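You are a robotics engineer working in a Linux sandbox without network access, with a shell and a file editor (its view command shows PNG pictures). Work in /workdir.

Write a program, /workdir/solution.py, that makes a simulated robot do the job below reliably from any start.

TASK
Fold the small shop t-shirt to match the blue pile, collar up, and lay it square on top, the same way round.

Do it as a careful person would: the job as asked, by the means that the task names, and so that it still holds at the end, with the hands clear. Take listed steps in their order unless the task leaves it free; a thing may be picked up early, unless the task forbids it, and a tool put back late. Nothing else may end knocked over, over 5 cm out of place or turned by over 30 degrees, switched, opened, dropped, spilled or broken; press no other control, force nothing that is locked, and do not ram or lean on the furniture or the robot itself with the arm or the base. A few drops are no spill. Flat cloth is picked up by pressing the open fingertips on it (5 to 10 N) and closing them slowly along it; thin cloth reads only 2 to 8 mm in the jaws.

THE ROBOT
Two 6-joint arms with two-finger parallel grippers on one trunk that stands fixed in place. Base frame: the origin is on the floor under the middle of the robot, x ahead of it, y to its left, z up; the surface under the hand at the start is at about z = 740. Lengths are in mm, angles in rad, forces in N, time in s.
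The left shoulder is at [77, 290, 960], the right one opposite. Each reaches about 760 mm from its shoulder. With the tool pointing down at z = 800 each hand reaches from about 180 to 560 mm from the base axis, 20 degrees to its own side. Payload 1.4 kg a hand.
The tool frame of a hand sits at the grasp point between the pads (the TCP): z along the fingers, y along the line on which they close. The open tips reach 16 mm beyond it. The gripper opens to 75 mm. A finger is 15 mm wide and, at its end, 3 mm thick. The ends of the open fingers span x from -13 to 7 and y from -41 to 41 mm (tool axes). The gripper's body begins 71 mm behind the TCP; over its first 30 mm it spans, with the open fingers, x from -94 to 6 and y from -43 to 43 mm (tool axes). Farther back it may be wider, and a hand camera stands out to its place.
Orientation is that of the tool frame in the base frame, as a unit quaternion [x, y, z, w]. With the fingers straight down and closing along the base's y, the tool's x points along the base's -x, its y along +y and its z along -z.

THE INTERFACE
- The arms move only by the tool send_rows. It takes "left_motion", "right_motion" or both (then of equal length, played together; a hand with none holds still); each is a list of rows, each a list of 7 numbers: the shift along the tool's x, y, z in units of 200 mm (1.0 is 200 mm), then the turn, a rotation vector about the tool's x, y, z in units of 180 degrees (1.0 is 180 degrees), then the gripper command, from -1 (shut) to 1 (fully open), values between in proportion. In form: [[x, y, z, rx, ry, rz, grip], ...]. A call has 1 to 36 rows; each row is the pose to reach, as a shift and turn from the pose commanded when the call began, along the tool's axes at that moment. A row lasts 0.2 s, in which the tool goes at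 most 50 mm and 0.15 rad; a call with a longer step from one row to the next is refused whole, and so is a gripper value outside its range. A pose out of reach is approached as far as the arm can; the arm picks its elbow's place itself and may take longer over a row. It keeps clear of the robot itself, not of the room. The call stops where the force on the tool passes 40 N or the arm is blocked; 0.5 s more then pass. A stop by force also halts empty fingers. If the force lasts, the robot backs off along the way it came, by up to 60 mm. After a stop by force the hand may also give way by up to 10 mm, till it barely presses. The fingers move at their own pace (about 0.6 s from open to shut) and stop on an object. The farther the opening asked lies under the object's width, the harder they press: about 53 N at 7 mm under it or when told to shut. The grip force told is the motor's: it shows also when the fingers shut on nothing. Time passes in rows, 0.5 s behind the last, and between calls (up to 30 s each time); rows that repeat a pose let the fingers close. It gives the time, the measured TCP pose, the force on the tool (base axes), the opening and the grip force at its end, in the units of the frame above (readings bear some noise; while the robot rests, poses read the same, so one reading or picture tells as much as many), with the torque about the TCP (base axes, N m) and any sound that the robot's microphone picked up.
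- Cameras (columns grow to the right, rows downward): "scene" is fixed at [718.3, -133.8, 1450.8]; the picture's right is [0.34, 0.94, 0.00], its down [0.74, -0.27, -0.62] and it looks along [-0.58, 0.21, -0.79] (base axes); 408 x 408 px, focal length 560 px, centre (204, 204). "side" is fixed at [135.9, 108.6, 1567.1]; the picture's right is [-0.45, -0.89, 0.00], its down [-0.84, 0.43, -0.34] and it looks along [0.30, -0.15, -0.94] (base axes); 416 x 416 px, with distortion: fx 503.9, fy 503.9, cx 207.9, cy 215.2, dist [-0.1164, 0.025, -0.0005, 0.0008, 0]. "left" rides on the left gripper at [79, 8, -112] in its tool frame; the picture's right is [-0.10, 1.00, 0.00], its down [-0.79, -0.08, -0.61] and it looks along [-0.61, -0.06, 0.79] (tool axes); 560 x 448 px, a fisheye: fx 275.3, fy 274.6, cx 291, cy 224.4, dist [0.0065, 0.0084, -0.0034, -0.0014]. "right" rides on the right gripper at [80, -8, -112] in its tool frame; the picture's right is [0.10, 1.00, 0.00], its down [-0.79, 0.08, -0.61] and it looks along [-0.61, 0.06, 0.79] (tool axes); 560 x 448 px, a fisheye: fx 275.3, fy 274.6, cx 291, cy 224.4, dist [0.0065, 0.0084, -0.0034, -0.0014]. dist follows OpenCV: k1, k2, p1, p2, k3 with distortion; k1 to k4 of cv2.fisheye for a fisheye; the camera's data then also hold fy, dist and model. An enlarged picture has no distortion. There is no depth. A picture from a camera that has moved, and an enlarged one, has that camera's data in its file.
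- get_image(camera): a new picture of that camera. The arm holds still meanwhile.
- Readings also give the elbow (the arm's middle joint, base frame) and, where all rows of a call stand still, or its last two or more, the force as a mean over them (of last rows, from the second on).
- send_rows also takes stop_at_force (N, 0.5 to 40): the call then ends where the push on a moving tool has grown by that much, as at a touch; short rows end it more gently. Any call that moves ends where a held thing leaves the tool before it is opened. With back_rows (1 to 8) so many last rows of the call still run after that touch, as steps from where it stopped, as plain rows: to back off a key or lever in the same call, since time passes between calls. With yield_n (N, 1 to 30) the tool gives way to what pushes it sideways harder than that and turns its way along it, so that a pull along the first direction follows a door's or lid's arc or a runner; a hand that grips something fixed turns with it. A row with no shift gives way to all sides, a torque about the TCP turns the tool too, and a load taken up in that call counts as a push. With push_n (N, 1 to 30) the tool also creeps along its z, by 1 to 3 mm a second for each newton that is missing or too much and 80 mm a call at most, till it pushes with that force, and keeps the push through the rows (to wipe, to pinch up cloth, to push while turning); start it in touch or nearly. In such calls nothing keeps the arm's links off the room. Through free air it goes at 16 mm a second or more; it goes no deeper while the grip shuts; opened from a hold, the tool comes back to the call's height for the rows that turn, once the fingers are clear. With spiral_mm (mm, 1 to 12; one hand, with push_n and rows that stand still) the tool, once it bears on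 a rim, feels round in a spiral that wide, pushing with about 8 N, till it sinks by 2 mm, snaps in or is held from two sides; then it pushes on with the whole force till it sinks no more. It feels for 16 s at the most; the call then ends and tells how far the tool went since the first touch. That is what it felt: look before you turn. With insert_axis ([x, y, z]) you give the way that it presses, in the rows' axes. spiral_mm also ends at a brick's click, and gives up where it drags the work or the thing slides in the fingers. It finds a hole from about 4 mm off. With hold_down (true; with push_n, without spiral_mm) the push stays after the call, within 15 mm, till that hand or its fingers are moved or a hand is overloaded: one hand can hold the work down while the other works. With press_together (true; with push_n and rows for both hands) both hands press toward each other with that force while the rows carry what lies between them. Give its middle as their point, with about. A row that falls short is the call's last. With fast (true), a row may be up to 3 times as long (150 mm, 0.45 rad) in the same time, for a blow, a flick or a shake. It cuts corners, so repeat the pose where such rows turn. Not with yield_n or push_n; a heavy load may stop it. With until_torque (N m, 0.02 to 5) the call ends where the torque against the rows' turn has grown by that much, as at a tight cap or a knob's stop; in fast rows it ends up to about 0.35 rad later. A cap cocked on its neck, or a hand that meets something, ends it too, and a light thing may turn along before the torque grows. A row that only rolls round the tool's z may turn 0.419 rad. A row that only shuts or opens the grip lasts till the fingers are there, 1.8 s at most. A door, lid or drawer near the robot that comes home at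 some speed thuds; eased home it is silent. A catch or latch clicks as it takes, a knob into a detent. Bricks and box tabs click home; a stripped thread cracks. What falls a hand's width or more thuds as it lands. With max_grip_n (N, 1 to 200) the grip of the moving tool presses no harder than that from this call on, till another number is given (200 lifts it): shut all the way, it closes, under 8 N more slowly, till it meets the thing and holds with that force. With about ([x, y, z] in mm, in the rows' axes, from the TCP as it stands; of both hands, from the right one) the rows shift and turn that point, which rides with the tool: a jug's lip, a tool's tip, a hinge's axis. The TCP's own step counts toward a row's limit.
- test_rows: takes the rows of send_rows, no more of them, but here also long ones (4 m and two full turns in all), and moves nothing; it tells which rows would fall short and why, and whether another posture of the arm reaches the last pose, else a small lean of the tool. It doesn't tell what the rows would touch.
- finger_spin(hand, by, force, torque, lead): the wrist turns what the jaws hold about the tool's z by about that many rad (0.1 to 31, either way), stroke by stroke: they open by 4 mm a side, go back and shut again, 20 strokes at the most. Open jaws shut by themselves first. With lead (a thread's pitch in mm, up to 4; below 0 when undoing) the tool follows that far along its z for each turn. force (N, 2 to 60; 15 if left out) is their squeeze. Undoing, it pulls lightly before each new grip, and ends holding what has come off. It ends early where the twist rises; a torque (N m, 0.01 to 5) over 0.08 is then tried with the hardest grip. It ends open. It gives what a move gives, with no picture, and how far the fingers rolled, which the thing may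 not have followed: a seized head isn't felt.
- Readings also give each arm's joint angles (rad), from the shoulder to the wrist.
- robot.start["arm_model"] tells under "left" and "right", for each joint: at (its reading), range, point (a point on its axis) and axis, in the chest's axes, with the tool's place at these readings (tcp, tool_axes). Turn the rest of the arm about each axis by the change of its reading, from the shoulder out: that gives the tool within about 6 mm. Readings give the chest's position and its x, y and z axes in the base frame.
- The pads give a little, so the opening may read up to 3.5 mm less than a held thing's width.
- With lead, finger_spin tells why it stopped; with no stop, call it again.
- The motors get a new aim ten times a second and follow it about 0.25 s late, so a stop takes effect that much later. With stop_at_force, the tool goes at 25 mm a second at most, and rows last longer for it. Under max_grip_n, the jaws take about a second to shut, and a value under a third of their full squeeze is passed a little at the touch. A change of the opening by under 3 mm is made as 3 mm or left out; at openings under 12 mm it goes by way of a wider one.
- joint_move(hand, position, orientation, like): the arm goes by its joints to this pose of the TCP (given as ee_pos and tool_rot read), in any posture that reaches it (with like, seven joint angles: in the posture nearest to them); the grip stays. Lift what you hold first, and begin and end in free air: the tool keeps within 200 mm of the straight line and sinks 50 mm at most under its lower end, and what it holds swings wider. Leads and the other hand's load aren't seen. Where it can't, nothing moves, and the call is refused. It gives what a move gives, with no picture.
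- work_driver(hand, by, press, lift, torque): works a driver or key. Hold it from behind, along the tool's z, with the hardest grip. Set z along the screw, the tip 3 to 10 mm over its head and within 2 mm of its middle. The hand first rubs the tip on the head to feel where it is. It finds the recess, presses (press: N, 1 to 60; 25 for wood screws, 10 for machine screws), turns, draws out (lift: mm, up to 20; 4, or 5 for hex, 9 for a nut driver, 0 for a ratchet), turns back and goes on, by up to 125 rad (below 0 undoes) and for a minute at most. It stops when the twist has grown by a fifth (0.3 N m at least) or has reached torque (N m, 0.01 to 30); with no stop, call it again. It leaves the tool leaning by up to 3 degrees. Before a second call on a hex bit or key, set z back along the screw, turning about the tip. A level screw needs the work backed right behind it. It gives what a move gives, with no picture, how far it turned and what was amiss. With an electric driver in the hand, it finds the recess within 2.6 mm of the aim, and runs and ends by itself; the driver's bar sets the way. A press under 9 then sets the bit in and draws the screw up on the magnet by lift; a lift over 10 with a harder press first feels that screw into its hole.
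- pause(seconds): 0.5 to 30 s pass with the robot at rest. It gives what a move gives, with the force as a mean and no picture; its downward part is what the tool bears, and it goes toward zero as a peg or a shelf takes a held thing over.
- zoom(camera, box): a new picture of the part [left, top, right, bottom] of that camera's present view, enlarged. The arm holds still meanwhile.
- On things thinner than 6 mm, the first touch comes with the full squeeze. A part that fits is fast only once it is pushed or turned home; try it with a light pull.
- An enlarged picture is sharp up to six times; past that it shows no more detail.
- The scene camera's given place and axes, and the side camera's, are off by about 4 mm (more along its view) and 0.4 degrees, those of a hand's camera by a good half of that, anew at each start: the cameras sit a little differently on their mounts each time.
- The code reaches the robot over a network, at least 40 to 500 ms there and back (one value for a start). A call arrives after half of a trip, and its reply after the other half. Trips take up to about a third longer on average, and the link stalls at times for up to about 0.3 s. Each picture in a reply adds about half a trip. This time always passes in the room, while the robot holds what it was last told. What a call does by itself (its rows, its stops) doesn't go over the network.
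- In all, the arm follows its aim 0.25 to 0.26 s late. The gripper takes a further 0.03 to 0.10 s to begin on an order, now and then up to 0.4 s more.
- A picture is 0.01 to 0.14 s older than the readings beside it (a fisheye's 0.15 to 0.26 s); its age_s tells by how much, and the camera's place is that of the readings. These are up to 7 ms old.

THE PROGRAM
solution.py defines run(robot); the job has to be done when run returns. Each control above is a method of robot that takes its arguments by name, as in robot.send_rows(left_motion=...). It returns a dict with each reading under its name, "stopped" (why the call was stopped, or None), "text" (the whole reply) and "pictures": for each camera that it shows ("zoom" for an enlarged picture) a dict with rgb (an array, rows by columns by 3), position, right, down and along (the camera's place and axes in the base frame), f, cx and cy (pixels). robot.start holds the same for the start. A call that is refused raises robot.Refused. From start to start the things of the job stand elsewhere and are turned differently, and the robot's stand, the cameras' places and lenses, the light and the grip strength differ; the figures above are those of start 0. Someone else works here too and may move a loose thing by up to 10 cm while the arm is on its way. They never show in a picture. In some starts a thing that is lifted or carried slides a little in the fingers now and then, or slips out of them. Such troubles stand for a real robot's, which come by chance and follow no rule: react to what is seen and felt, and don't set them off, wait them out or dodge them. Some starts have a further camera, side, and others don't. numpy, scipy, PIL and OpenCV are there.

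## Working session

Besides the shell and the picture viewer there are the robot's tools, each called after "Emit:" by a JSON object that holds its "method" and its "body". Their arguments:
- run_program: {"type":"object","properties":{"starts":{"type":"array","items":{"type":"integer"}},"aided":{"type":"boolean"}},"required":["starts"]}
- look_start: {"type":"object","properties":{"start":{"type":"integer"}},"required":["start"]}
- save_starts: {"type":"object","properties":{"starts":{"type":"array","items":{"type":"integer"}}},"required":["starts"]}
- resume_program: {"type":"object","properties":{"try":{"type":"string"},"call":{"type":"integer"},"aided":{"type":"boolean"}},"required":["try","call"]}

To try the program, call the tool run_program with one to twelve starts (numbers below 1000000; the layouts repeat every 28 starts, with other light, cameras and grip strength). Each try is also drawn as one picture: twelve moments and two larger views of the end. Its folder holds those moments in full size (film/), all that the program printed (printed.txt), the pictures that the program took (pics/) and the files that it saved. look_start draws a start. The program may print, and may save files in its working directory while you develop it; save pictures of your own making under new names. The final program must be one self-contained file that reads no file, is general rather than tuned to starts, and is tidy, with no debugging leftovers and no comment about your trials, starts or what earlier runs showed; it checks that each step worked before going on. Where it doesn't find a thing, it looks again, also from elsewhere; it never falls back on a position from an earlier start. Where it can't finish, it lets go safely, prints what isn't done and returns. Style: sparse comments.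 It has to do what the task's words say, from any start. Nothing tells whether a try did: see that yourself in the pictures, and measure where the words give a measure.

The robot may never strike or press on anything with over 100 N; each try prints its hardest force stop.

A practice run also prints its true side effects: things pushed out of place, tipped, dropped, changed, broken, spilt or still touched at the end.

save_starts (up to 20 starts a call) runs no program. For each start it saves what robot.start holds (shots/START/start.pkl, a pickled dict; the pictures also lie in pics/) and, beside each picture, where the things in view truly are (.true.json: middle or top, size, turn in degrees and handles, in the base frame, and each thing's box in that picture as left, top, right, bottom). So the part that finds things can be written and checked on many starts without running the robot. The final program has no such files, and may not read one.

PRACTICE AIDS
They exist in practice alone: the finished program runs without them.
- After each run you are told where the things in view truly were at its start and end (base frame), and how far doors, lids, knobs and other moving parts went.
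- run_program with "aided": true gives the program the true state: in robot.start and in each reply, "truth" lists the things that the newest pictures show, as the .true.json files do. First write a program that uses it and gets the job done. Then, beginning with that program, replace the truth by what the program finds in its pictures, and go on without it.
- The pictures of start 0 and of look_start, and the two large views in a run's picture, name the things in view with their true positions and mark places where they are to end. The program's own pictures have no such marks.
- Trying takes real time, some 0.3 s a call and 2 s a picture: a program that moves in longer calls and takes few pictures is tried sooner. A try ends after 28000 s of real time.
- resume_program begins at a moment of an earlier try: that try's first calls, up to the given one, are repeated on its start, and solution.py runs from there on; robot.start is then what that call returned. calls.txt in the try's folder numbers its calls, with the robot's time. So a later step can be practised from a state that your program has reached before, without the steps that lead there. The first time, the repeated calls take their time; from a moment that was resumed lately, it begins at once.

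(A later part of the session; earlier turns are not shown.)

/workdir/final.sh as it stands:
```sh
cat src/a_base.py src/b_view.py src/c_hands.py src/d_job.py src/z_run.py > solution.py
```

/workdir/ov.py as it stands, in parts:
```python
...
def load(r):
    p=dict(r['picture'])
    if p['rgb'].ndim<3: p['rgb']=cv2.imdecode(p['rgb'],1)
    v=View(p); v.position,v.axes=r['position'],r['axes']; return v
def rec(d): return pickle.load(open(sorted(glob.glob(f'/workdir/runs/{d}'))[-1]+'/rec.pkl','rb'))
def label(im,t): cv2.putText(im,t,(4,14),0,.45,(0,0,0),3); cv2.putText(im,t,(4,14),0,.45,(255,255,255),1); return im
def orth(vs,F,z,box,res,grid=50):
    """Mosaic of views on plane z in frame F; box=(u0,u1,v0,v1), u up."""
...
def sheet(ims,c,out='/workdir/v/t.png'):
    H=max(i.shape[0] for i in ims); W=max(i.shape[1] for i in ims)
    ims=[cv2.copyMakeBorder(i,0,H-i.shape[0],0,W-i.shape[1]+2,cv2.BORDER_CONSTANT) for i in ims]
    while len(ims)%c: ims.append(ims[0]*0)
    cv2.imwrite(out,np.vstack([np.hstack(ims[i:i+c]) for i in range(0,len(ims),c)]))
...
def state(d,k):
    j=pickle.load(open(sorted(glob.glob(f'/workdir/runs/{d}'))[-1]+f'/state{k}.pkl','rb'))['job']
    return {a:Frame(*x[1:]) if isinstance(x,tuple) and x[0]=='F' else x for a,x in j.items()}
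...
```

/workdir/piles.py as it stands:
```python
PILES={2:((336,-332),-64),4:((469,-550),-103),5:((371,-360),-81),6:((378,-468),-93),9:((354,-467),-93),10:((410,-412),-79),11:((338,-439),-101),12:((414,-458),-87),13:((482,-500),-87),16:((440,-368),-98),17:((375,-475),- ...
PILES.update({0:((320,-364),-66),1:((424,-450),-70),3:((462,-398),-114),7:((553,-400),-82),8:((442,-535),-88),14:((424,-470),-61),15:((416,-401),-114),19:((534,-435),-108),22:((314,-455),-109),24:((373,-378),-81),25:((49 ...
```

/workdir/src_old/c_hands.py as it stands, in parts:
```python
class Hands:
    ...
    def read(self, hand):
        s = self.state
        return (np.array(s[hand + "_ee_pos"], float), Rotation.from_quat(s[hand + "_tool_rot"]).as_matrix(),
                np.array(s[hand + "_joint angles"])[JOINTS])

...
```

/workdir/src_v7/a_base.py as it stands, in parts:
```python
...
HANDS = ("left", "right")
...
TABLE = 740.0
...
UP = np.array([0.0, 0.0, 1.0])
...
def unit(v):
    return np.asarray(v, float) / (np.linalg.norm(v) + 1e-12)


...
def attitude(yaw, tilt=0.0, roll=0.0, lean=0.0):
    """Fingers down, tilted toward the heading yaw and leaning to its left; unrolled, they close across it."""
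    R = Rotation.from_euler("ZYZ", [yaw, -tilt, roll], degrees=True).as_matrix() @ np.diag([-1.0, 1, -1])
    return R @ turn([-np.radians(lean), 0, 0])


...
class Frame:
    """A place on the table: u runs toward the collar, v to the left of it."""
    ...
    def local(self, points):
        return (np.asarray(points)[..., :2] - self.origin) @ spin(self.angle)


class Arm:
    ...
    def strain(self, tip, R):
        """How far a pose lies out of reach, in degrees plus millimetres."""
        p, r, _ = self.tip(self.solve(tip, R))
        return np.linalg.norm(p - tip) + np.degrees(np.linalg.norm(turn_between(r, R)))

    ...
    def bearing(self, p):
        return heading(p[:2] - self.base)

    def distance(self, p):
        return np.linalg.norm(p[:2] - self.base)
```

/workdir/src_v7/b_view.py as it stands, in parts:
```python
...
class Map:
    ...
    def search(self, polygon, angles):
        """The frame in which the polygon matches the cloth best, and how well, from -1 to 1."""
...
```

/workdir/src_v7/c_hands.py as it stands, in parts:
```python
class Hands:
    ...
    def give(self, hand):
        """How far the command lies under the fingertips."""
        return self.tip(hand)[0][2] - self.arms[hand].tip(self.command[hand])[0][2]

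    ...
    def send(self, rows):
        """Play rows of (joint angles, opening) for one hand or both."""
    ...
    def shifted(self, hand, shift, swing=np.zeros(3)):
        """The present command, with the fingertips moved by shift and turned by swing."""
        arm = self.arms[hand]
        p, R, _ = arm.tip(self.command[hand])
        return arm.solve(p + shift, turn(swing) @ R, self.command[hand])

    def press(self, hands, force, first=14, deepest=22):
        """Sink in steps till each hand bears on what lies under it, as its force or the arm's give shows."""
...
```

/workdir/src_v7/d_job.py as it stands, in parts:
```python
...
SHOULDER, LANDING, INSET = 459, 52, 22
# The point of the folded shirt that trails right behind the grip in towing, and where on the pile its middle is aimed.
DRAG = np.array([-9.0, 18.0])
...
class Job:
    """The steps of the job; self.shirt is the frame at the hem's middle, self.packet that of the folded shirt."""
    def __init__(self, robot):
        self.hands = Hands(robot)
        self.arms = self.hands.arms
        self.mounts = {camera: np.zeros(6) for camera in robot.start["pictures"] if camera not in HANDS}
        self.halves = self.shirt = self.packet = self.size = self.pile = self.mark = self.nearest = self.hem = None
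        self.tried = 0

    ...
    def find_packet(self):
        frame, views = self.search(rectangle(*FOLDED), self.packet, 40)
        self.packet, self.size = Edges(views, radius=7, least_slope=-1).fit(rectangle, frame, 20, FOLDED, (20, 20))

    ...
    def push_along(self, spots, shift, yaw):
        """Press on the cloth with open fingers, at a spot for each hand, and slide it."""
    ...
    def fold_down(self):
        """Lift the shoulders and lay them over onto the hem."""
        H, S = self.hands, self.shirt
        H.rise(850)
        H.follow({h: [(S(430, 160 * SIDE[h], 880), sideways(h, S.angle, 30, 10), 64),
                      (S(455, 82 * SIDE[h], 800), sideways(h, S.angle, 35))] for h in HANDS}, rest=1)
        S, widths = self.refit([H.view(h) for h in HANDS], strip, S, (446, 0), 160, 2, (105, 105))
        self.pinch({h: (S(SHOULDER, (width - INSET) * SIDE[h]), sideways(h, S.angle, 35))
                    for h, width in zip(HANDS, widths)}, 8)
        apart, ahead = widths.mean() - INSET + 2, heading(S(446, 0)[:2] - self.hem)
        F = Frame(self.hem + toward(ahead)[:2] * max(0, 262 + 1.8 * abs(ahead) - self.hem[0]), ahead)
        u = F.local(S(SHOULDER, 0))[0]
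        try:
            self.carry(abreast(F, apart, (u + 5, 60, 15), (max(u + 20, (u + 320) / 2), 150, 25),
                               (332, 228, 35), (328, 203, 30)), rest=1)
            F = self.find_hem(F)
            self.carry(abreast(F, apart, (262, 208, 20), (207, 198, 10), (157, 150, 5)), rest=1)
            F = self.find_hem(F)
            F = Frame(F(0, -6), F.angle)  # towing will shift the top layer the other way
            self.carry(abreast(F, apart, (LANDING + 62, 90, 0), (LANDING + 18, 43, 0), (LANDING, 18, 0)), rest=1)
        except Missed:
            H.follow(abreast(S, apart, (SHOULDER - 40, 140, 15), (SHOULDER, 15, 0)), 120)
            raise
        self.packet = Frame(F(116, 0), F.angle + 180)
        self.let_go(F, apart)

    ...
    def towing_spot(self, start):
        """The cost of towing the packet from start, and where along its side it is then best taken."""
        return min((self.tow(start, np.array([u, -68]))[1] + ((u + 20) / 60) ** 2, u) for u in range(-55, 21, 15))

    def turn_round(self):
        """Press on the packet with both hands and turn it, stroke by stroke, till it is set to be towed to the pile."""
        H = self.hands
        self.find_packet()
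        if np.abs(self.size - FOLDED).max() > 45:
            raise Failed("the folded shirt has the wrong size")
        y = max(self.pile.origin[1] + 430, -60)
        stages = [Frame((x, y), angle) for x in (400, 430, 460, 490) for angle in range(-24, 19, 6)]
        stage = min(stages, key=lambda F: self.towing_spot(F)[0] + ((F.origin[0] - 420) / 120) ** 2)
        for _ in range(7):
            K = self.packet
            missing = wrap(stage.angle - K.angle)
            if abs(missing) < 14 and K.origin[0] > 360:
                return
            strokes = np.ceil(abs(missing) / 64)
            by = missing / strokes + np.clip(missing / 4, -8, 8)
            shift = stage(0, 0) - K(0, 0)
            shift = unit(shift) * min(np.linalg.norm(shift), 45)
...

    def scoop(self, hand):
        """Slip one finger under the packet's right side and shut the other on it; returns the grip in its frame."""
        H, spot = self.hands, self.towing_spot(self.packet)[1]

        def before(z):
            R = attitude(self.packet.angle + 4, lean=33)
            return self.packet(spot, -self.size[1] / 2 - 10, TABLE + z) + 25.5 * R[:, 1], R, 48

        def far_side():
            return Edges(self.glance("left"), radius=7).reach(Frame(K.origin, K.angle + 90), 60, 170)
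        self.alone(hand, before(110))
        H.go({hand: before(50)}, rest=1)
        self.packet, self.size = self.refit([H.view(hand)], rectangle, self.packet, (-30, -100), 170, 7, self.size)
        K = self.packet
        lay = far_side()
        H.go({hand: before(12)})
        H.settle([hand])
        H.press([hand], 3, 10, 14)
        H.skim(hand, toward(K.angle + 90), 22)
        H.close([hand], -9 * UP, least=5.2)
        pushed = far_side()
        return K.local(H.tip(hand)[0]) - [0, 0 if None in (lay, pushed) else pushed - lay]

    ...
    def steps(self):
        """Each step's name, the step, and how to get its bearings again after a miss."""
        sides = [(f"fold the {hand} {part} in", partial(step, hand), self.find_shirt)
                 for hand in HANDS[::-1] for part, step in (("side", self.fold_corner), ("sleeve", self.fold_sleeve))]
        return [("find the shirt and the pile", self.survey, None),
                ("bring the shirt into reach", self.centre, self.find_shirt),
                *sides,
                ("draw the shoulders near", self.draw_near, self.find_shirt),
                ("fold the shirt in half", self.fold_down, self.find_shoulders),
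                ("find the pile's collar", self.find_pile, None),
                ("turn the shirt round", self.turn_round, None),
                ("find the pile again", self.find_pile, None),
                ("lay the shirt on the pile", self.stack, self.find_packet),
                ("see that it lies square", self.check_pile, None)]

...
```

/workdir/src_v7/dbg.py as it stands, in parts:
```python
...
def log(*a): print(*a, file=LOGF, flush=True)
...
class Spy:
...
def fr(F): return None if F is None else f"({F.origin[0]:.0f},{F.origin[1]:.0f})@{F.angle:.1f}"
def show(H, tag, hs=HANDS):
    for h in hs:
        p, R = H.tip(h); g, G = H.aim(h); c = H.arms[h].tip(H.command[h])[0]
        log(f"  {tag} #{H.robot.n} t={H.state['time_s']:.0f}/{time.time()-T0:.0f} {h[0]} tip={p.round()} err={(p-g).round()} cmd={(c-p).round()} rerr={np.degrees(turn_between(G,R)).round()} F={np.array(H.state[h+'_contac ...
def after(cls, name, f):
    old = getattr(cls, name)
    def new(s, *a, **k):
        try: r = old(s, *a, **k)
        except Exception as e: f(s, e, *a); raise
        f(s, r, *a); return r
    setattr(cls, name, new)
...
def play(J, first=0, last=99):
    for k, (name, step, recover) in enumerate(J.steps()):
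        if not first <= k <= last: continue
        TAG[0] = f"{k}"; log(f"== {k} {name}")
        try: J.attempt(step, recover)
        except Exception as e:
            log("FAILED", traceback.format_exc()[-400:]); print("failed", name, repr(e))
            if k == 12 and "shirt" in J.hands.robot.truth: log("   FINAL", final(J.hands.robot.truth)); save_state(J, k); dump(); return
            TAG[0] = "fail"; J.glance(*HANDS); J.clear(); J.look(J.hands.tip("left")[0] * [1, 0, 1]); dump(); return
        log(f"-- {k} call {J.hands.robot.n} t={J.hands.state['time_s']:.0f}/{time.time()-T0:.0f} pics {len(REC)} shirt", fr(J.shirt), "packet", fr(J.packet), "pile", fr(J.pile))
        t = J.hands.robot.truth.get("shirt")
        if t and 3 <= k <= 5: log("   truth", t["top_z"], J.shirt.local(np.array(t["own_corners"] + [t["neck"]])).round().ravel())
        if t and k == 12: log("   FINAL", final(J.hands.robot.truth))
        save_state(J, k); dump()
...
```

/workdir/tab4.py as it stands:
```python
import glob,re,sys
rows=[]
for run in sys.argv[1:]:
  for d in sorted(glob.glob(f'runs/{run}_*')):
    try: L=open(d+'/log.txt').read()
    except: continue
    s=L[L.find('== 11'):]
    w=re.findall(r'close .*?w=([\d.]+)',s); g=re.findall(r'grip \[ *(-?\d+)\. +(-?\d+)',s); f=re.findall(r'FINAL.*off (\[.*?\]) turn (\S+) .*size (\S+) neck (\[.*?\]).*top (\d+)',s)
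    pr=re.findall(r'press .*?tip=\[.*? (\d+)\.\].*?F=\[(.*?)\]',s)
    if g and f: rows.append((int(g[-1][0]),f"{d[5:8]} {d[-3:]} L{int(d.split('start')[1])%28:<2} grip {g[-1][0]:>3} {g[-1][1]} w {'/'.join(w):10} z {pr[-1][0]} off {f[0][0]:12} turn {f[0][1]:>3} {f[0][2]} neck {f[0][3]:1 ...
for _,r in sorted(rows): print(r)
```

```bash
cd /workdir && python3 - <<'E'
s=open('src/d_job.py').read()
def rep(a,b):
    global s
    assert s.count(a)==1,a
    s=s.replace(a,b)
rep("""(262, 208, 20), (207, 198, 10), (157, 150, 5)), rest=1)""","""*SWING), rest=1)""")
rep("""(LANDING + 62, 90, 0), (LANDING + 18, 43, 0), (LANDING, 18, 0)), rest=1)""","""*DESCENT, (LANDING, 18, 0)), rest=1)""")
rep("""# The point of the folded""","""SWING = (262, 208, 20), (207, 203, 10), (157, 180, 5)
DESCENT = (112, 143, 0), (76, 95, 0), (58, 48, 0)
# The point of the folded""")
rep("""self.mark = self.nearest = self.hem = None
""","""self.mark = None
        self.nearest = self.hem = self.berth = None
""")
rep('''    def turn_round(self):
        """Press on the packet with both hands and turn it, stroke by stroke, till it is set to be towed to the pile."""
''','''    def choose_berth(self, here):
        """The place, not far from here, from which the packet is best towed onto the pile."""
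        def cost(F):
            awkward = max(370 - F.origin[0], self.arms["right"].distance(F(0, -100)) - 485, 0)
            return self.towing_spot(F)[0] + (awkward / 45) ** 2 + (np.linalg.norm(F.origin - here) / 500) ** 2
        return min((Frame(self.pile(u, v), self.pile.angle + angle)
                    for u in range(-120, 241, 30) for v in (320, 360, 400) for angle in (-24, -12, 0)), key=cost)

    def turn_round(self):
        """Press on the packet with both hands and turn it, stroke by stroke, till it is set to be towed to the pile."""
''')
rep("""        stages = [Frame((x, y), angle) for x in (400, 430, 460, 490) for angle in range(-24, 19, 6)]
        stage = min(stages, key=lambda F: self.towing_spot(F)[0] + ((F.origin[0] - 420) / 120) ** 2)
""","""        self.berth = self.choose_berth((420, y))
        stage = Frame((np.clip(self.berth.origin[0], 400, 450), y), self.berth.angle)
""")
rep('''    def scoop(self, hand):
''','''    def draw_up(self):
        """Slide the packet to its berth, if towing it from where it lies would be worse."""
        K = self.packet
        shift = self.berth(0, 0) - K(0, 0)
        if self.towing_spot(K)[0] > self.towing_spot(Frame(self.berth.origin, K.angle))[0] + 0.25:
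            spot = K(0, 0) + 50 * unit(shift)
            self.push_along({"right": spot}, shift, self.arms["right"].bearing(spot + shift / 2))
            self.packet = Frame(self.berth.origin, K.angle)
            self.find_packet()

    def scoop(self, hand):
''')
rep("""            R = attitude(self.packet.angle + 4, lean=33)
            return self.packet(spot, -self.size[1] / 2 - 10, TABLE + z) + 25.5 * R[:, 1], R, 48
""","""            p = self.packet(spot, -self.size[1] / 2 - 10, TABLE + z)
            R = attitude(self.packet.angle + 4, max(self.arms[hand].distance(p) - 440, 0) / 6, lean=33)
            return p + 25.5 * R[:, 1], R, 48
""")
rep("""        H.press([hand], 3, 10, 14)
""","""        H.press([hand], 6, 10)
        H.send({hand: [(H.shifted(hand, max(H.give(hand) - 12, 0) * UP), 48)]})
""")
rep("""                ("find the pile again",""","""                ("draw the shirt up to the pile", self.draw_up, self.find_packet),
                ("find the pile again",""")
open('src/d_job.py','w').write(s)
d=open('src/dbg.py').read()
d=d.replace("""    for k, (name, step, recover) in enumerate(J.steps()):
""","""    for k, (name, step, recover) in zip([*range(10), 9.5, 10, 11, 12], J.steps()):
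""")
d+='''after(Job, "choose_berth", lambda J, r, *a: log("  berth", fr(r), J.towing_spot(r)))
after(Hands, "skim", lambda H, r, h, *a: show(H, f"skim {r or ''}", [h]))
'''
open('src/dbg.py','w').write(d)
E
cat > src/f1.py <<'E'

def run(robot):
    log("taut")
    play(Job(Spy(robot)))
E
python3 build.py f1; cat > berth.py <<'E'
import pickle,sys
exec(''.join(open(f'src/{f}.py').read() for f in ['a_base','b_view','c_hands','d_job']))
from piles import PILES
class Rb: start=pickle.load(open('runs/073_start671/start.pkl','rb'))
J=Job(Rb); J.size=np.array([234.,210]); J.nearest=220; arm=J.arms['right']
for L,(c,y) in sorted(PILES.items(),key=lambda t:t[1][0][0]):
    J.pile=P=Frame(c,y+90); yy=max(c[1]+430,-60); F=J.choose_berth((420,yy)); K=Frame((np.clip(F.origin[0],400,450),yy),F.angle)
    p=F(J.towing_spot(F)[1],-115,752); R=attitude(F.angle+4,max(arm.distance(p)-440,0)/6,lean=33); p=p+25.5*R[:,1]
    print(L,'berth',F.origin.round(),round(F.angle),P.local(F.origin).round(),'cost %.2f %d'%J.towing_spot(F),'reach',round(arm.distance(p)),'strain %.0f %.0f'%(arm.strain(p,R),arm.strain(p+100*UP,R)),'| direct %.2f %d'%J.towing_spot(K))
E
python3 berth.py; cat /tmp/ls; sed -n 1,40p dry.py
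```

```text
22 berth [444. -77.] -19 [ -0. 400.] cost 0.05 -10 reach 370 strain 0 0 | direct 0.10 -10
18 berth [372. -25.] 13 [150. 400.] cost 0.11 -40 reach 341 strain 0 0 | direct 0.17 -40
0 berth [377.  99.] 0 [240. 400.] cost 0.29 -40 reach 411 strain 0 0 | direct 0.53 -55
2 berth [376. 133.] 2 [240. 400.] cost 0.29 -40 reach 438 strain 0 0 | direct 0.54 -55
11 berth [414. -46.] -11 [  0. 400.] cost 0.05 -10 reach 364 strain 0 0 | direct 0.07 -10
9 berth [465. -72.] -3 [ 90. 400.] cost 0.01 -25 reach 397 strain 0 0 | direct 0.03 -25
5 berth [397.  49.] 9 [ 90. 400.] cost 0.01 -25 reach 412 strain 0 0 | direct 0.02 -25
24 berth [399.  31.] 9 [ 90. 400.] cost 0.01 -25 reach 403 strain 0 0 | direct 0.01 -25
17 berth [380. -65.] 12 [ 90. 400.] cost 0.01 -25 reach 343 strain 0 0 | direct 0.09 -25
6 berth [489. -73.] -3 [ 90. 400.] cost 0.01 -25 reach 420 strain 0 0 | direct 0.16 -25
10 berth [422.  -2.] 11 [ 90. 400.] cost 0.01 -25 reach 407 strain 0 0 | direct 0.01 -25
12 berth [483. -54.] 3 [ 90. 400.] cost 0.01 -25 reach 429 strain 0 0 | direct 0.10 -25
15 berth [562. -72.] -24 [  0. 360.] cost 0.06 -10 reach 476 strain 0 0 | direct 0.46 20
1 berth [372. -43.] 20 [ 90. 400.] cost 0.01 -25 reach 357 strain 0 0 | direct 0.17 -25
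14 berth [381. -82.] 29 [150. 360.] cost 0.13 -40 reach 350 strain 0 0 | direct 0.26 -40
16 berth [496.  28.] -8 [  0. 400.] cost 0.05 -10 reach 474 strain 0 0 | direct 0.19 5
8 berth [ 428. -135.] 2 [ -0. 400.] cost 0.05 -10 reach 367 strain 0 0 | direct 0.04 -10
3 berth [554. -45.] -24 [-60. 360.] cost 0.18 5 reach 488 strain 0 0 | direct 0.79 20
4 berth [ 559. -160.] -13 [ -0. 400.] cost 0.05 -10 reach 469 strain 0 0 | direct 0.38 5
13 berth [ 461. -101.] 3 [  0. 400.] cost 0.05 -10 reach 408 strain 0 0 | direct 0.07 -10
25 berth [ 593. -109.] -28 [-60. 320.] cost 0.23 5 reach 502 strain 0 0 | direct 1.97 20
27 berth [ 591. -106.] -25 [-60. 320.] cost 0.23 5 reach 504 strain 0 0 | direct 1.74 20
19 berth [ 576. -112.] -18 [-60. 320.] cost 0.23 5 reach 498 strain 0 0 | direct 1.14 20
7 berth [497.  -4.] 8 [ -0. 400.] cost 0.05 -10 reach 482 strain 0 0 | direct 0.27 5
0 1 2 3 5 6 7 8 10 11 12 14 15 16 17 18 19 21 22 23 24 26
# kinematic dry run: python3 dry.py START [VAR]
import sys,os,pickle,runpy,numpy as np
from scipy.spatial.transform import Rotation as Rot
os.makedirs(f'/tmp/dry{sys.argv[1]}',exist_ok=True); os.chdir(f'/tmp/dry{sys.argv[1]}')
os.environ["VAR"]=sys.argv[2] if len(sys.argv)>2 else "0"
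G=runpy.run_path('/workdir/solution.py')
s0=pickle.load(open(f'/workdir/shots/{sys.argv[1]}/start.pkl','rb'))
BODY=np.array([[x,y,z] for x in(-94,6) for y in(-55,55) for z in(-71,-101)]+[[95,y,z] for y in(-20,20) for z in(-100,-130)]+[[x,y,-190] for x in(-84,-4) for y in(-40,40)],float)
class R:
    class Refused(Exception): pass
    def __init__(s):
        s.start=s0; s.arms={h:G['Arm'](h,s0) for h in G['HANDS']}; s.t=0; s.free=False
        s.q={h:np.array(s0[h+'_joint angles'])[G['JOINTS']] for h in s.arms}; s.w={h:75 for h in s.arms}
    def send_rows(s,**k):
        txt=[]
        base={h:s.arms[h].forward(s.q[h])[:2] for h in s.arms}
        n=len(k.get('left_motion') or k.get('right_motion')); assert n<=36
        for i in range(n):
          pts={}
          for h,a in s.arms.items():
            if h+'_motion' in k:
                r=np.array(k[h+'_motion'][i]); P,Q=base[h]; p,q=P+Q@r[:3]*200,Q@G['turn'](r[3:6]*np.pi)
                p0,q0=a.forward(s.q[h])[:2]
                if np.linalg.norm(p-p0)>50 or np.linalg.norm(G['turn_between'](q0,q))>.15: raise s.Refused(f'step {p-p0} {G["turn_between"](q0,q)}')
                s.q[h]=a.solve(p+q@G['TIP'],q,s.q[h]); s.w[h]=(r[6]+1)*37.5
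            P,Q,_,J=a.forward(s.q[h]); B=np.vstack([P+BODY@Q.T]); pts[h]=np.vstack([B,J[3:]])
            if B[:,2].min()<752: txt.append(f'LOW {h} {B[:,2].min():.0f}')
            if np.linalg.norm((P+Q@[80,0,-112])[:2]-a.base)<120: txt.append(f'BASE {h} {np.linalg.norm((P+Q@[80,0,-112])[:2]-a.base):.0f}')
            if ((B[:,0]<168)&(B[:,2]<862)).any(): txt.append(f'BEAM {h}')
          d=np.linalg.norm(pts['left'][:,None]-pts['right'],axis=2).min()
          if d<35 and len(k)>1 and 'push_n' not in k: txt.append(f'NEAR {d:.0f}')
        s.t+=.2*n+.6
        o=dict(stopped=None,text='\n'.join(txt[:1]+txt[-1:]),time_s=s.t)
        for h,a in s.arms.items():
            p,r,_=a.tip(s.q[h]); floor=744+abs(r[2,1])*s.w[h]/2; q=s.q[h] if p[2]>floor else a.solve(np.r_[p[:2],floor],r,s.q[h])
            o[h+'_joint angles']=np.insert(q,2,0).tolist(); o[h+'_width']=max(s.w[h],6.5*(not s.free)); o[h+'_contact_force']=[0,0,max(0,(floor-p[2])*.7)]
        return o
    def joint_move(s,hand,**k): return s.send_rows(**{hand+'_motion':[[0,0,0,0,0,0,0]]})
    def get_image(s,camera): return dict(pictures={camera:s0['pictures'][camera]},text='')
J=G['Job']; Frame=G['Frame']; log=G['log']
```

Emit:
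{"method": "run_program", "body": {"starts": [651,663,669,671,652,647,648,657,659,660,645,656], "aided": true}}

```text
start 651: the program ran to its end; ended at 462 s after 266 calls; force stops 0; side effects: none; picture: runs/074_start651/film.png
truly, at the start (base frame, mm): small shop t-shirt middle [520.0, 143.0, 742.0], its own corners (two of the hem, then the upper outer ends) [[287.0, -73.0, 742.0], [238.0, 289.0, 743.0], [608.0, 433.0, 743.0], [683.0, -111.0, 743.0]], the middle of its top edge [742.0, 174.0, 742.0], 100% lying open
truly, at the end (base frame, mm): small shop t-shirt middle [553.0, -398.0, 793.0], its own corners (two of the hem, then the upper outer ends) [[638.0, -359.0, 791.0], [636.0, -460.0, 792.0], [594.0, -394.0, 787.0], [570.0, -419.0, 791.0]], the middle of its top edge [679.0, -393.0, 774.0], 29% lying open; folded blue t-shirt middle [554.0, -400.0, 771.0], turned -82.0 degrees; folded blue t-shirt middle [565.0, -389.0, 750.0], turned -85.0 degrees

start 663: the program ran to its end; ended at 504 s after 287 calls; force stops 0; side effects: none; picture: runs/074_start663/film.png
truly, at the start (base frame, mm): small shop t-shirt middle [547.0, 82.0, 742.0], its own corners (two of the hem, then the upper outer ends) [[301.0, -119.0, 742.0], [275.0, 245.0, 743.0], [653.0, 365.0, 743.0], [694.0, -183.0, 743.0]], the middle of its top edge [770.0, 98.0, 742.0], 100% lying open
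truly, at the end (base frame, mm): small shop t-shirt middle [529.0, -424.0, 794.0], its own corners (two of the hem, then the upper outer ends) [[637.0, -428.0, 792.0], [610.0, -497.0, 795.0], [575.0, -422.0, 786.0], [557.0, -343.0, 789.0]], the middle of its top edge [640.0, -429.0, 795.0], 28% lying open; folded blue t-shirt middle [534.0, -437.0, 771.0], turned -108.0 degrees; folded blue t-shirt middle [544.0, -434.0, 750.0], turned -110.0 degrees

start 669: the program ran to its end; ended at 409 s after 288 calls; force stops 0; side effects: none; picture: runs/074_start669/film.png
truly, at the start (base frame, mm): small shop t-shirt middle [501.0, 48.0, 742.0], its own corners (two of the hem, then the upper outer ends) [[286.0, -185.0, 742.0], [208.0, 171.0, 743.0], [567.0, 343.0, 743.0], [683.0, -193.0, 743.0]], the middle of its top edge [720.0, 96.0, 742.0], 100% lying open
truly, at the end (base frame, mm): small shop t-shirt middle [485.0, -410.0, 796.0], its own corners (two of the hem, then the upper outer ends) [[582.0, -424.0, 791.0], [546.0, -470.0, 791.0], [533.0, -449.0, 788.0], [488.0, -464.0, 795.0]], the middle of its top edge [593.0, -458.0, 783.0], 26% lying open; folded blue t-shirt middle [496.0, -419.0, 771.0], turned -118.0 degrees; folded blue t-shirt middle [506.0, -416.0, 750.0], turned -121.0 degrees

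start 671: the program ran to its end; ended at 421 s after 276 calls; force stops 0; side effects: none; picture: runs/074_start671/film.png
truly, at the start (base frame, mm): small shop t-shirt middle [554.0, 101.0, 742.0], its own corners (two of the hem, then the upper outer ends) [[314.0, -107.0, 742.0], [277.0, 256.0, 743.0], [652.0, 387.0, 743.0], [708.0, -159.0, 743.0]], the middle of its top edge [777.0, 124.0, 742.0], 100% lying open
truly, at the end (base frame, mm): small shop t-shirt middle [499.0, -423.0, 793.0], its own corners (two of the hem, then the upper outer ends) [[604.0, -419.0, 791.0], [569.0, -507.0, 791.0], [496.0, -534.0, 793.0], [503.0, -450.0, 786.0]], the middle of its top edge [622.0, -456.0, 782.0], 29% lying open; folded blue t-shirt middle [510.0, -421.0, 771.0], turned -115.0 degrees; folded blue t-shirt middle [520.0, -416.0, 750.0], turned -118.0 degrees

start 652: the program ran to its end; ended at 359 s after 239 calls; force stops 0; side effects: none; picture: runs/074_start652/film.png
truly, at the start (base frame, mm): small shop t-shirt middle [479.0, -76.0, 742.0], its own corners (two of the hem, then the upper outer ends) [[306.0, -341.0, 742.0], [171.0, -3.0, 743.0], [495.0, 226.0, 743.0], [699.0, -283.0, 743.0]], the middle of its top edge [687.0, 8.0, 742.0], 100% lying open; folded blue t-shirt middle [442.0, -534.0, 771.0], turned -88.0 degrees; folded blue t-shirt middle [451.0, -528.0, 750.0], turned -90.0 degrees
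truly, at the end (base frame, mm): small shop t-shirt middle [436.0, -551.0, 795.0], its own corners (two of the hem, then the upper outer ends) [[536.0, -499.0, 791.0], [535.0, -550.0, 804.0], [496.0, -579.0, 799.0], [471.0, -517.0, 793.0]], the middle of its top edge [550.0, -550.0, 800.0], 26% lying open; folded blue t-shirt middle [442.0, -534.0, 771.0], turned -88.0 degrees; folded blue t-shirt middle [451.0, -528.0, 750.0], turned -90.0 degrees; red pack middle [413.0, 720.0, 751.0], turned 0.0 degrees; laptop charger middle [298.0, 815.0, 753.0], turned -90.0 degrees; blue mouse middle [383.0, 815.0, 754.0], turned -90.0 degrees

start 647: the program ran to its end; ended at 539 s after 280 calls; force stops 0; side effects: none; picture: runs/074_start647/film.png
truly, at the start (base frame, mm): small shop t-shirt middle [555.0, 155.0, 742.0], its own corners (two of the hem, then the upper outer ends) [[289.0, -19.0, 742.0], [302.0, 346.0, 743.0], [691.0, 425.0, 743.0], [673.0, -124.0, 743.0]], the middle of its top edge [779.0, 147.0, 742.0], 100% lying open
truly, at the end (base frame, mm): small shop t-shirt middle [461.0, -395.0, 796.0], its own corners (two of the hem, then the upper outer ends) [[560.0, -389.0, 798.0], [531.0, -444.0, 794.0], [522.0, -398.0, 793.0], [492.0, -429.0, 808.0]], the middle of its top edge [568.0, -420.0, 788.0], 27% lying open; folded blue t-shirt middle [462.0, -398.0, 771.0], turned -114.0 degrees; folded blue t-shirt middle [472.0, -394.0, 750.0], turned -117.0 degrees

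start 648: the program ran to its end; ended at 498 s after 282 calls; force stops 0; side effects: none; picture: runs/074_start648/film.png
truly, at the start (base frame, mm): small shop t-shirt middle [535.0, -62.0, 742.0], its own corners (two of the hem, then the upper outer ends) [[272.0, -239.0, 742.0], [279.0, 125.0, 743.0], [667.0, 210.0, 743.0], [657.0, -339.0, 743.0]], the middle of its top edge [759.0, -66.0, 742.0], 100% lying open
truly, at the end (base frame, mm): small shop t-shirt middle [461.0, -563.0, 796.0], its own corners (two of the hem, then the upper outer ends) [[562.0, -546.0, 790.0], [528.0, -621.0, 795.0], [513.0, -536.0, 790.0], [490.0, -621.0, 806.0]], the middle of its top edge [583.0, -582.0, 783.0], 27% lying open; folded blue t-shirt middle [469.0, -550.0, 771.0], turned -103.0 degrees; folded blue t-shirt middle [479.0, -552.0, 750.0], turned -106.0 degrees; red pack middle [463.0, 770.0, 751.0], turned 0.0 degrees

start 657: the program ran to its end; ended at 424 s after 244 calls; force stops 0; side effects: none; picture: runs/074_start657/film.png
truly, at the start (base frame, mm): small shop t-shirt middle [500.0, -27.0, 742.0], its own corners (two of the hem, then the upper outer ends) [[272.0, -248.0, 742.0], [215.0, 112.0, 743.0], [582.0, 265.0, 743.0], [669.0, -278.0, 743.0]], the middle of its top edge [721.0, 9.0, 742.0], 100% lying open; folded blue t-shirt middle [482.0, -499.0, 771.0], turned -88.0 degrees
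truly, at the end (base frame, mm): small shop t-shirt middle [474.0, -507.0, 796.0], its own corners (two of the hem, then the upper outer ends) [[571.0, -460.0, 796.0], [531.0, -545.0, 784.0], [520.0, -586.0, 813.0], [536.0, -461.0, 793.0]], the middle of its top edge [575.0, -493.0, 787.0], 27% lying open; folded blue t-shirt middle [482.0, -499.0, 771.0], turned -88.0 degrees; folded blue t-shirt middle [491.0, -493.0, 750.0], turned -90.0 degrees; red pack middle [463.0, 770.0, 751.0], turned 0.0 degrees

start 659: the program ran to its end; ended at 455 s after 281 calls; force stops 0; side effects: none; picture: runs/074_start659/film.png
truly, at the start (base frame, mm): small shop t-shirt middle [480.0, 123.0, 742.0], its own corners (two of the hem, then the upper outer ends) [[205.0, -36.0, 742.0], [237.0, 328.0, 743.0], [630.0, 386.0, 743.0], [583.0, -161.0, 743.0]], the middle of its top edge [703.0, 104.0, 742.0], 100% lying open; folded blue t-shirt middle [416.0, -400.0, 771.0], turned -114.0 degrees; folded blue t-shirt middle [426.0, -396.0, 750.0], turned -116.0 degrees
truly, at the end (base frame, mm): small shop t-shirt middle [417.0, -404.0, 796.0], its own corners (two of the hem, then the upper outer ends) [[509.0, -420.0, 796.0], [475.0, -472.0, 791.0], [441.0, -401.0, 786.0], [438.0, -447.0, 801.0]], the middle of its top edge [522.0, -436.0, 787.0], 27% lying open; folded blue t-shirt middle [416.0, -400.0, 771.0], turned -114.0 degrees; folded blue t-shirt middle [426.0, -396.0, 750.0], turned -116.0 degrees

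start 660: the program ran to its end; ended at 386 s after 257 calls; force stops 0; side effects: none; picture: runs/074_start660/film.png
truly, at the start (base frame, mm): small shop t-shirt middle [537.0, 105.0, 742.0], its own corners (two of the hem, then the upper outer ends) [[312.0, -119.0, 742.0], [250.0, 241.0, 743.0], [616.0, 396.0, 743.0], [708.0, -145.0, 743.0]], the middle of its top edge [758.0, 142.0, 742.0], 100% lying open; folded blue t-shirt middle [440.0, -367.0, 771.0], turned -98.0 degrees; folded blue t-shirt middle [449.0, -371.0, 750.0], turned -101.0 degrees
truly, at the end (base frame, mm): small shop t-shirt middle [429.0, -370.0, 791.0], its own corners (two of the hem, then the upper outer ends) [[526.0, -326.0, 791.0], [521.0, -443.0, 791.0], [491.0, -359.0, 786.0], [486.0, -375.0, 793.0]], the middle of its top edge [554.0, -354.0, 783.0], 31% lying open; folded blue t-shirt middle [440.0, -367.0, 771.0], turned -98.0 degrees; folded blue t-shirt middle [449.0, -371.0, 750.0], turned -101.0 degrees

start 645: the program ran to its end; ended at 366 s after 242 calls; force stops 0; side effects: none; picture: runs/074_start645/film.png
truly, at the start (base frame, mm): small shop t-shirt middle [505.0, -23.0, 742.0], its own corners (two of the hem, then the upper outer ends) [[236.0, -192.0, 742.0], [255.0, 172.0, 743.0], [646.0, 244.0, 743.0], [617.0, -304.0, 743.0]], the middle of its top edge [729.0, -35.0, 742.0], 100% lying open; folded blue t-shirt middle [424.0, -450.0, 771.0], turned -70.0 degrees; folded blue t-shirt middle [433.0, -438.0, 750.0], turned -73.0 degrees
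truly, at the end (base frame, mm): small shop t-shirt middle [423.0, -456.0, 795.0], its own corners (two of the hem, then the upper outer ends) [[506.0, -391.0, 796.0], [519.0, -460.0, 795.0], [472.0, -463.0, 797.0], [426.0, -453.0, 805.0]], the middle of its top edge [533.0, -425.0, 789.0], 28% lying open; folded blue t-shirt middle [424.0, -450.0, 771.0], turned -70.0 degrees; folded blue t-shirt middle [433.0, -438.0, 750.0], turned -73.0 degrees; red pack middle [463.0, 770.0, 751.0], turned 0.0 degrees

start 656: the program ran to its end; ended at 429 s after 271 calls; force stops 0; side effects: none; picture: runs/074_start656/film.png
truly, at the start (base frame, mm): small shop t-shirt middle [506.0, 65.0, 742.0], its own corners (two of the hem, then the upper outer ends) [[248.0, -120.0, 742.0], [245.0, 245.0, 743.0], [631.0, 341.0, 743.0], [635.0, -208.0, 743.0]], the middle of its top edge [730.0, 67.0, 742.0], 100% lying open; folded blue t-shirt middle [414.0, -452.0, 771.0], turned -88.0 degrees; folded blue t-shirt middle [422.0, -447.0, 750.0], turned -91.0 degrees
truly, at the end (base frame, mm): small shop t-shirt middle [411.0, -453.0, 796.0], its own corners (two of the hem, then the upper outer ends) [[508.0, -401.0, 790.0], [495.0, -482.0, 783.0], [436.0, -561.0, 782.0], [436.0, -452.0, 801.0]], the middle of its top edge [523.0, -439.0, 783.0], 28% lying open; folded blue t-shirt middle [414.0, -452.0, 771.0], turned -88.0 degrees; folded blue t-shirt middle [422.0, -447.0, 750.0], turned -91.0 degrees
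```

```bash
cd /workdir && cat > pair.py <<'E'
# pair.py RUN stageA stageB
import sys,os,cv2,numpy as np
ims=[]
for s in sys.argv[2:]:
    os.system(f'python3 st.py {sys.argv[1]} {s}'); ims.append(cv2.imread('v/t.png'))
t=[]
for k in range(12):
    i,j=divmod(k,4)
    for x in ims:
        h,w=x.shape[0]//3,x.shape[1]//4; t.append(cv2.resize(x[i*h:(i+1)*h,j*w:(j+1)*w],(280,290),interpolation=cv2.INTER_AREA))
cv2.imwrite('v/t.png',np.vstack([np.hstack(t[i:i+6]) for i in range(0,len(t),6)]))
E
python3 tab4.py 074; grep -h -E 'MISSED|FAILED' runs/074_*/log.txt | sort | uniq -c; for d in runs/074_*; do echo ${d##*t} $(grep -h '^   true' $d/log.txt | sed 's/.*neck//; s/hem.*top//'); done; python3 pair.py 074 packet end
```

```text
074 645 L1  grip -26 -58 w 8.4        z 752 off [-7. -4.]    turn  -1 205x216 neck [118.  -9.]  top 825
074 647 L3  grip -17 -68 w 7.8        z 754 off [-3.  7.]    turn  10 202x211 neck [109.  -4.]  top 826
074 659 L15 grip -16 -67 w 7.0        z 751 off [2. 6.]      turn   6 209x203 neck [109.  -7.]  top 828
074 648 L4  grip -11 -52 w 8.0        z 757 off [  0. -11.]  turn   2 210x195 neck [118.   2.]  top 828
074 656 L12 grip -11 -59 w 7.8        z 747 off [-6.  4.]    turn   3 205x213 neck [115.  -2.]  top 830
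074 652 L8  grip  -9 -72 w 8.7        z 756 off [ -8. -14.]  turn   5 214x202 neck [114. -17.]  top 823
074 657 L13 grip  -8 -68 w 8.5        z 752 off [-14.  -0.]  turn   9 202x211 neck [106. -13.]  top 832
074 663 L19 grip   0 -67 w 7.6        z 755 off [-15.  14.]  turn   9 201x219 neck [116.   9.]  top 818
074 651 L7  grip   3 -70 w 8.6        z 755 off [4. 6.]      turn  -9 224x201 neck [122.   2.]  top 816
074 660 L16 grip   7 -69 w 7.8        z 758 off [-15.   7.]  turn  15 223x216 neck [127. -12.]  top 810
074 669 L25 grip   9 -58 w 8.4        z 747 off [-4. -1.]    turn   3 193x200 neck [108.   7.]  top 829
074 671 L27 grip  13 -70 w 8.4        z 754 off [-5.  0.]    turn   4 227x205 neck [122.   8.]  top 818
      2   MISSED the shirt does not lie square on the pile
645 [118. 9.] 777 [115. 9.] 777 [120. 9.] 776 [121. 8.] 775
647 [120. 3.] 781 [114. 6.] 781 [119. 9.] 779 [116. 10.] 775 [118. 8.] 773
648 [126. 7.] 773 [119. 4.] 771 [127. 8.] 772 [124. 6.] 772 [125. 7.] 772
651 [125. 3.] 777 [120. 3.] 774 [125. 13.] 774 [123. 10.] 773
652 [112. 2.] 786 [112. 2.] 782 [116. 6.] 781 [114. -3.] 778
656 [122. 4.] 776 [116. 7.] 774 [125. 11.] 774 [118. 9.] 773
657 [113. 6.] 785 [123. 7.] 779 [129. 12.] 777 [123. 15.] 776
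659 [121. -1.] 784 [118. -1.] 777 [127. 3.] 773 [123. 9.] 772 [122. 8.] 773
660 [128. -12.] 775 [137. 3.] 772 [140. 28.] 772 [136. 22.] 772
663 [122. 0.] 776 [119. 23.] 782 [123. 24.] 781 [120. 24.] 776 [108. 49.] 776
669 [105. 0.] 783 [124. 8.] 787 [128. 10.] 781 [124. 12.] 781 [123. 12.] 780
671 [122. 6.] 773 [119. 6.] 773 [126. 4.] 773 [120. 5.] 772 [126. 7.] 780
```

View /workdir/v/t.png

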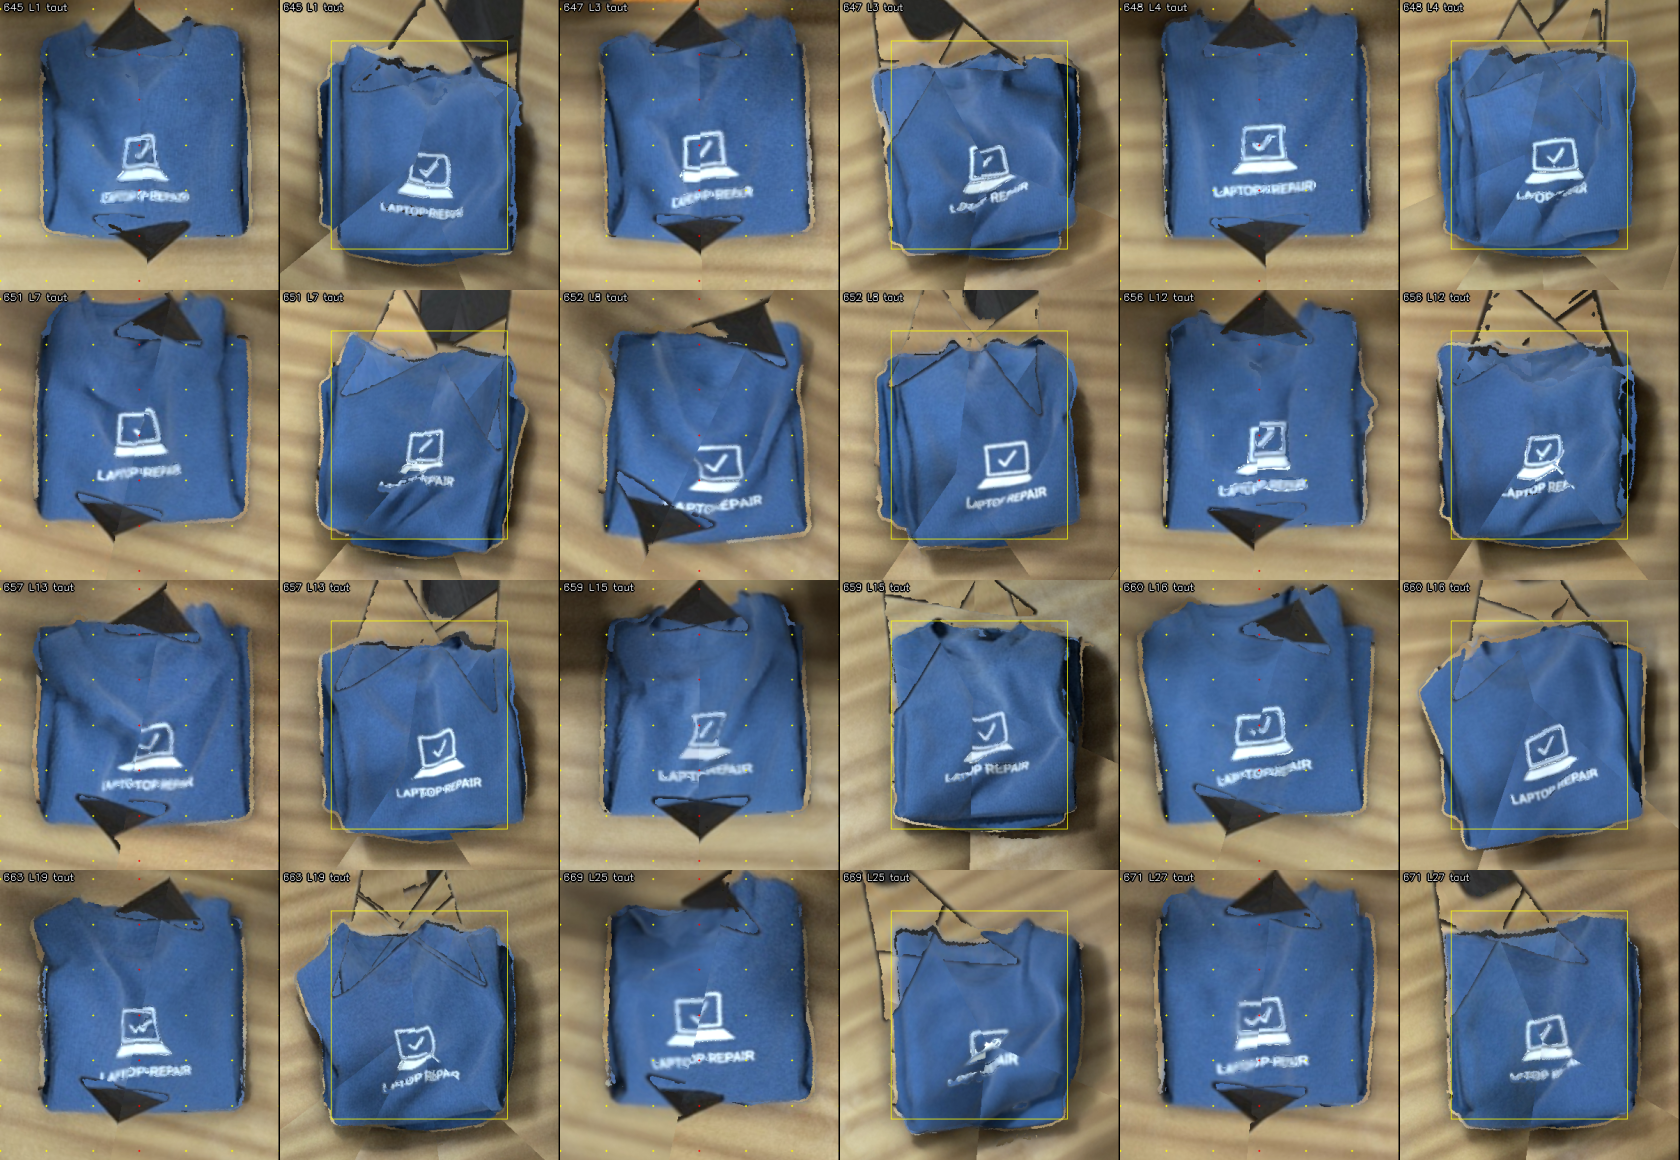

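```bash
cd /workdir && cat > tab5.py <<'E'
import glob,re,sys,numpy as np
rows=[]
for run in sys.argv[1:]:
  for d in sorted(glob.glob(f'runs/{run}_*')):
    L=open(d+'/log.txt').read(); s=L[L.find('== 9'):L.find('== 10')]; last=None; pr=[]
    for l in s.split('\n'):
        m=re.search(r'press .* ([lr]) tip=\[(.*?)\].*cmd=\[(.*?)\].*F=\[(.*?)\]',l)
        if m: pr.append('%s z%3.0f g%2.0f F%2.0f'%(m[1],float(m[2].split()[2]),-float(m[3].split()[2]),float(m[4].split()[2])))
        m=re.match(r'   true \((.*?)\)@(\S+) .*neck \[(.*?)\] hem \[(.*?)\]',l)
        if m:
            n=np.array(m[3].split(),float); h=np.array(m[4].split(),float); cur=(float(m[2]),n[1]-(h[1]+h[3])/2)
            if last and pr: rows.append((abs(cur[1]-last[1]),f"{d[5:8]} {d[-3:]} {last[0]:5.0f}>{cur[0]:4.0f} shift {cur[1]-last[1]:4.0f}  {' | '.join(pr)}"))
            last=cur; pr=[]
rows.sort(reverse=True)
for _,r in rows[:16]+rows[-8:]: print(r)
print(len(rows),np.percentile([r[0] for r in rows],[50,75,90]))
E
python3 tab5.py 058 059 073 074
```

```text
074 663  -165>-123 shift   45  l z747 g23 F 6 | r z749 g17 F 8
073 647  -178>-126 shift   28  l z752 g23 F 8 | r z748 g12 F 6
074 660  -108> -62 shift   24  l z747 g24 F 6 | r z745 g16 F 7
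074 651  -106> -54 shift   24  l z741 g23 F 6 | r z746 g15 F 7
058 587  -168>-108 shift   20  l z749 g18 F 6 | r z748 g14 F 7
074 657  -169>-110 shift   20  l z748 g23 F 5 | r z747 g12 F 8
058 565  -172>-114 shift   18  l z750 g20 F 6 | r z750 g16 F 8
058 563  -177>-115 shift   14  l z751 g21 F 7 | r z748 g15 F 8
074 648   180>-122 shift   13  l z752 g22 F 6 | r z751 g11 F 6
073 660  -163>-111 shift   11  l z751 g23 F 5 | r z746 g16 F 8
058 562   -96> -44 shift   11  l z747 g21 F 6 | r z745 g19 F 6
073 656  -118> -60 shift   10  l z743 g24 F 7 | r z737 g13 F 7
058 579  -170> 131 shift  -10  l z750 g11 F 6 | r z752 g25 F 7
059 615  -175> 127 shift  -10  l z750 g16 F 8 | r z749 g24 F 5
059 613  -155> -96 shift    9  l z741 g21 F 6 | r z750 g17 F 8
058 586  -105> -56 shift    9  l z741 g22 F 5 | r z746 g14 F 6
059 603   176> 117 shift   -0  l z751 g13 F 8 | r z745 g26 F 8
059 602   125>  70 shift   -0  l z746 g13 F 5 | r z747 g21 F 6
058 576   -52>   1 shift    0  l z749 g22 F 7 | r z748 g17 F 6
074 669   -25> -22 shift    0  r z745 g24 F 5
073 656   -60>  -3 shift    0  l z748 g23 F 5 | r z743 g16 F 6
073 651  -166>-106 shift    0  l z745 g22 F 6 | r z749 g14 F 8
059 607    65>   6 shift    0  l z748 g16 F 6 | r z749 g23 F 4
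058 583  -163>-102 shift    0  l z746 g23 F 5 | r z748 g14 F 7
150 [3.    4.875 9.   ]
```

```bash
cd /workdir && for d in runs/074_*; do echo ${d##*t} $(sed -n '/== 7/,/-- 7/p' $d/log.txt | grep -E 'refit.*446' | sed 's/.*\] [-0-9.]* \[/[/') pinch $(sed -n '/== 7/,/-- 7/p' $d/log.txt | grep -E 'close' | sed 's/.*err=\(\[[^]]*\]\) cmd.*w=/\1 /') land $(sed -n '/== 7/,/-- 7/p' $d/log.txt | grep carry | tail -2 | sed 's/.*\] err=\(\[[^]]*\]\) cmd.*/\1/'); done | tr -d '.' | tr -s ' '; python3 - <<'E'
from ov import *
ims=[]
for n in (660,663,657,651):
    d=f'074_start{n}'; R=rec(d); K=state(d,7)['packet']
    rs=[r for r in R if r['tag']=='7' and r['cam'] in HANDS]
    ims.append(label(orth([load(r) for r in rs[:2]],state(d,6)['shirt'],750,(250,525,-140,140),1.0),str(n)))
    rs=[r for r in R if r['tag']=='9' and r['cam'] in HANDS]
    for i in range(0,8,2): ims.append(label(orth([load(r) for r in rs[i:i+2]],Frame(K.origin if i==0 else np.array(rs[i]['truth']['shirt']['centre']),0),760,(-170,170,-170,170),1.2),str(n)))
sheet(ims,5)
E
```

```text
645 [105 95] pinch [ 5 -9 -14] 43 [ 2 8 -15] 41 land [ 7 -6 12] [7 5 9]
647 [99 95] pinch [ -3 -8 -10] 82 [ -1 7 -13] 34 land [ 4 -2 9] [4 2 9]
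648 [98 95] pinch [ -0 -9 -11] 44 [ 2 7 -11] 48 land [ 5 -6 10] [ 9 4 10]
651 [94 98] pinch [ 4 -11 -16] 43 [ 1 8 -13] 47 land [ 7 -7 11] [ 5 3 10]
652 [ 91 102] pinch [ 10 -13 -10] 42 [ 1 2 -9] 30 land [ 5 -3 12] [2 5 8]
656 [98 98] pinch [ 3 -8 -16] 40 [ 3 9 -20] 40 land [ 6 -1 8] [ 7 5 10]
657 [100 104] pinch [ 6 -13 -14] 41 [ 1 7 -14] 31 land [ 7 -3 11] [4 0 8]
659 [98 99] pinch [ -1 -8 -13] 64 [ 5 10 -16] 38 land [ 6 -4 9] [ 4 6 10]
660 [ 89 101] pinch [ 3 -7 -12] 41 [-3 5 -9] 27 land [ 7 -2 11] [ 7 -0 9]
663 [97 95] pinch [ 2 -11 -14] 43 [ -1 5 -13] 29 land [ 6 -2 10] [ 4 -2 8]
669 [102 91] pinch [ 2 -13 -15] 42 [ -2 5 -19] 48 land [ 6 -5 11] [7 3 9]
671 [100 95] pinch [ 2 -10 -10] 34 [ 0 5 -12] 34 land [ 9 -4 10] [ 8 2 10]
```

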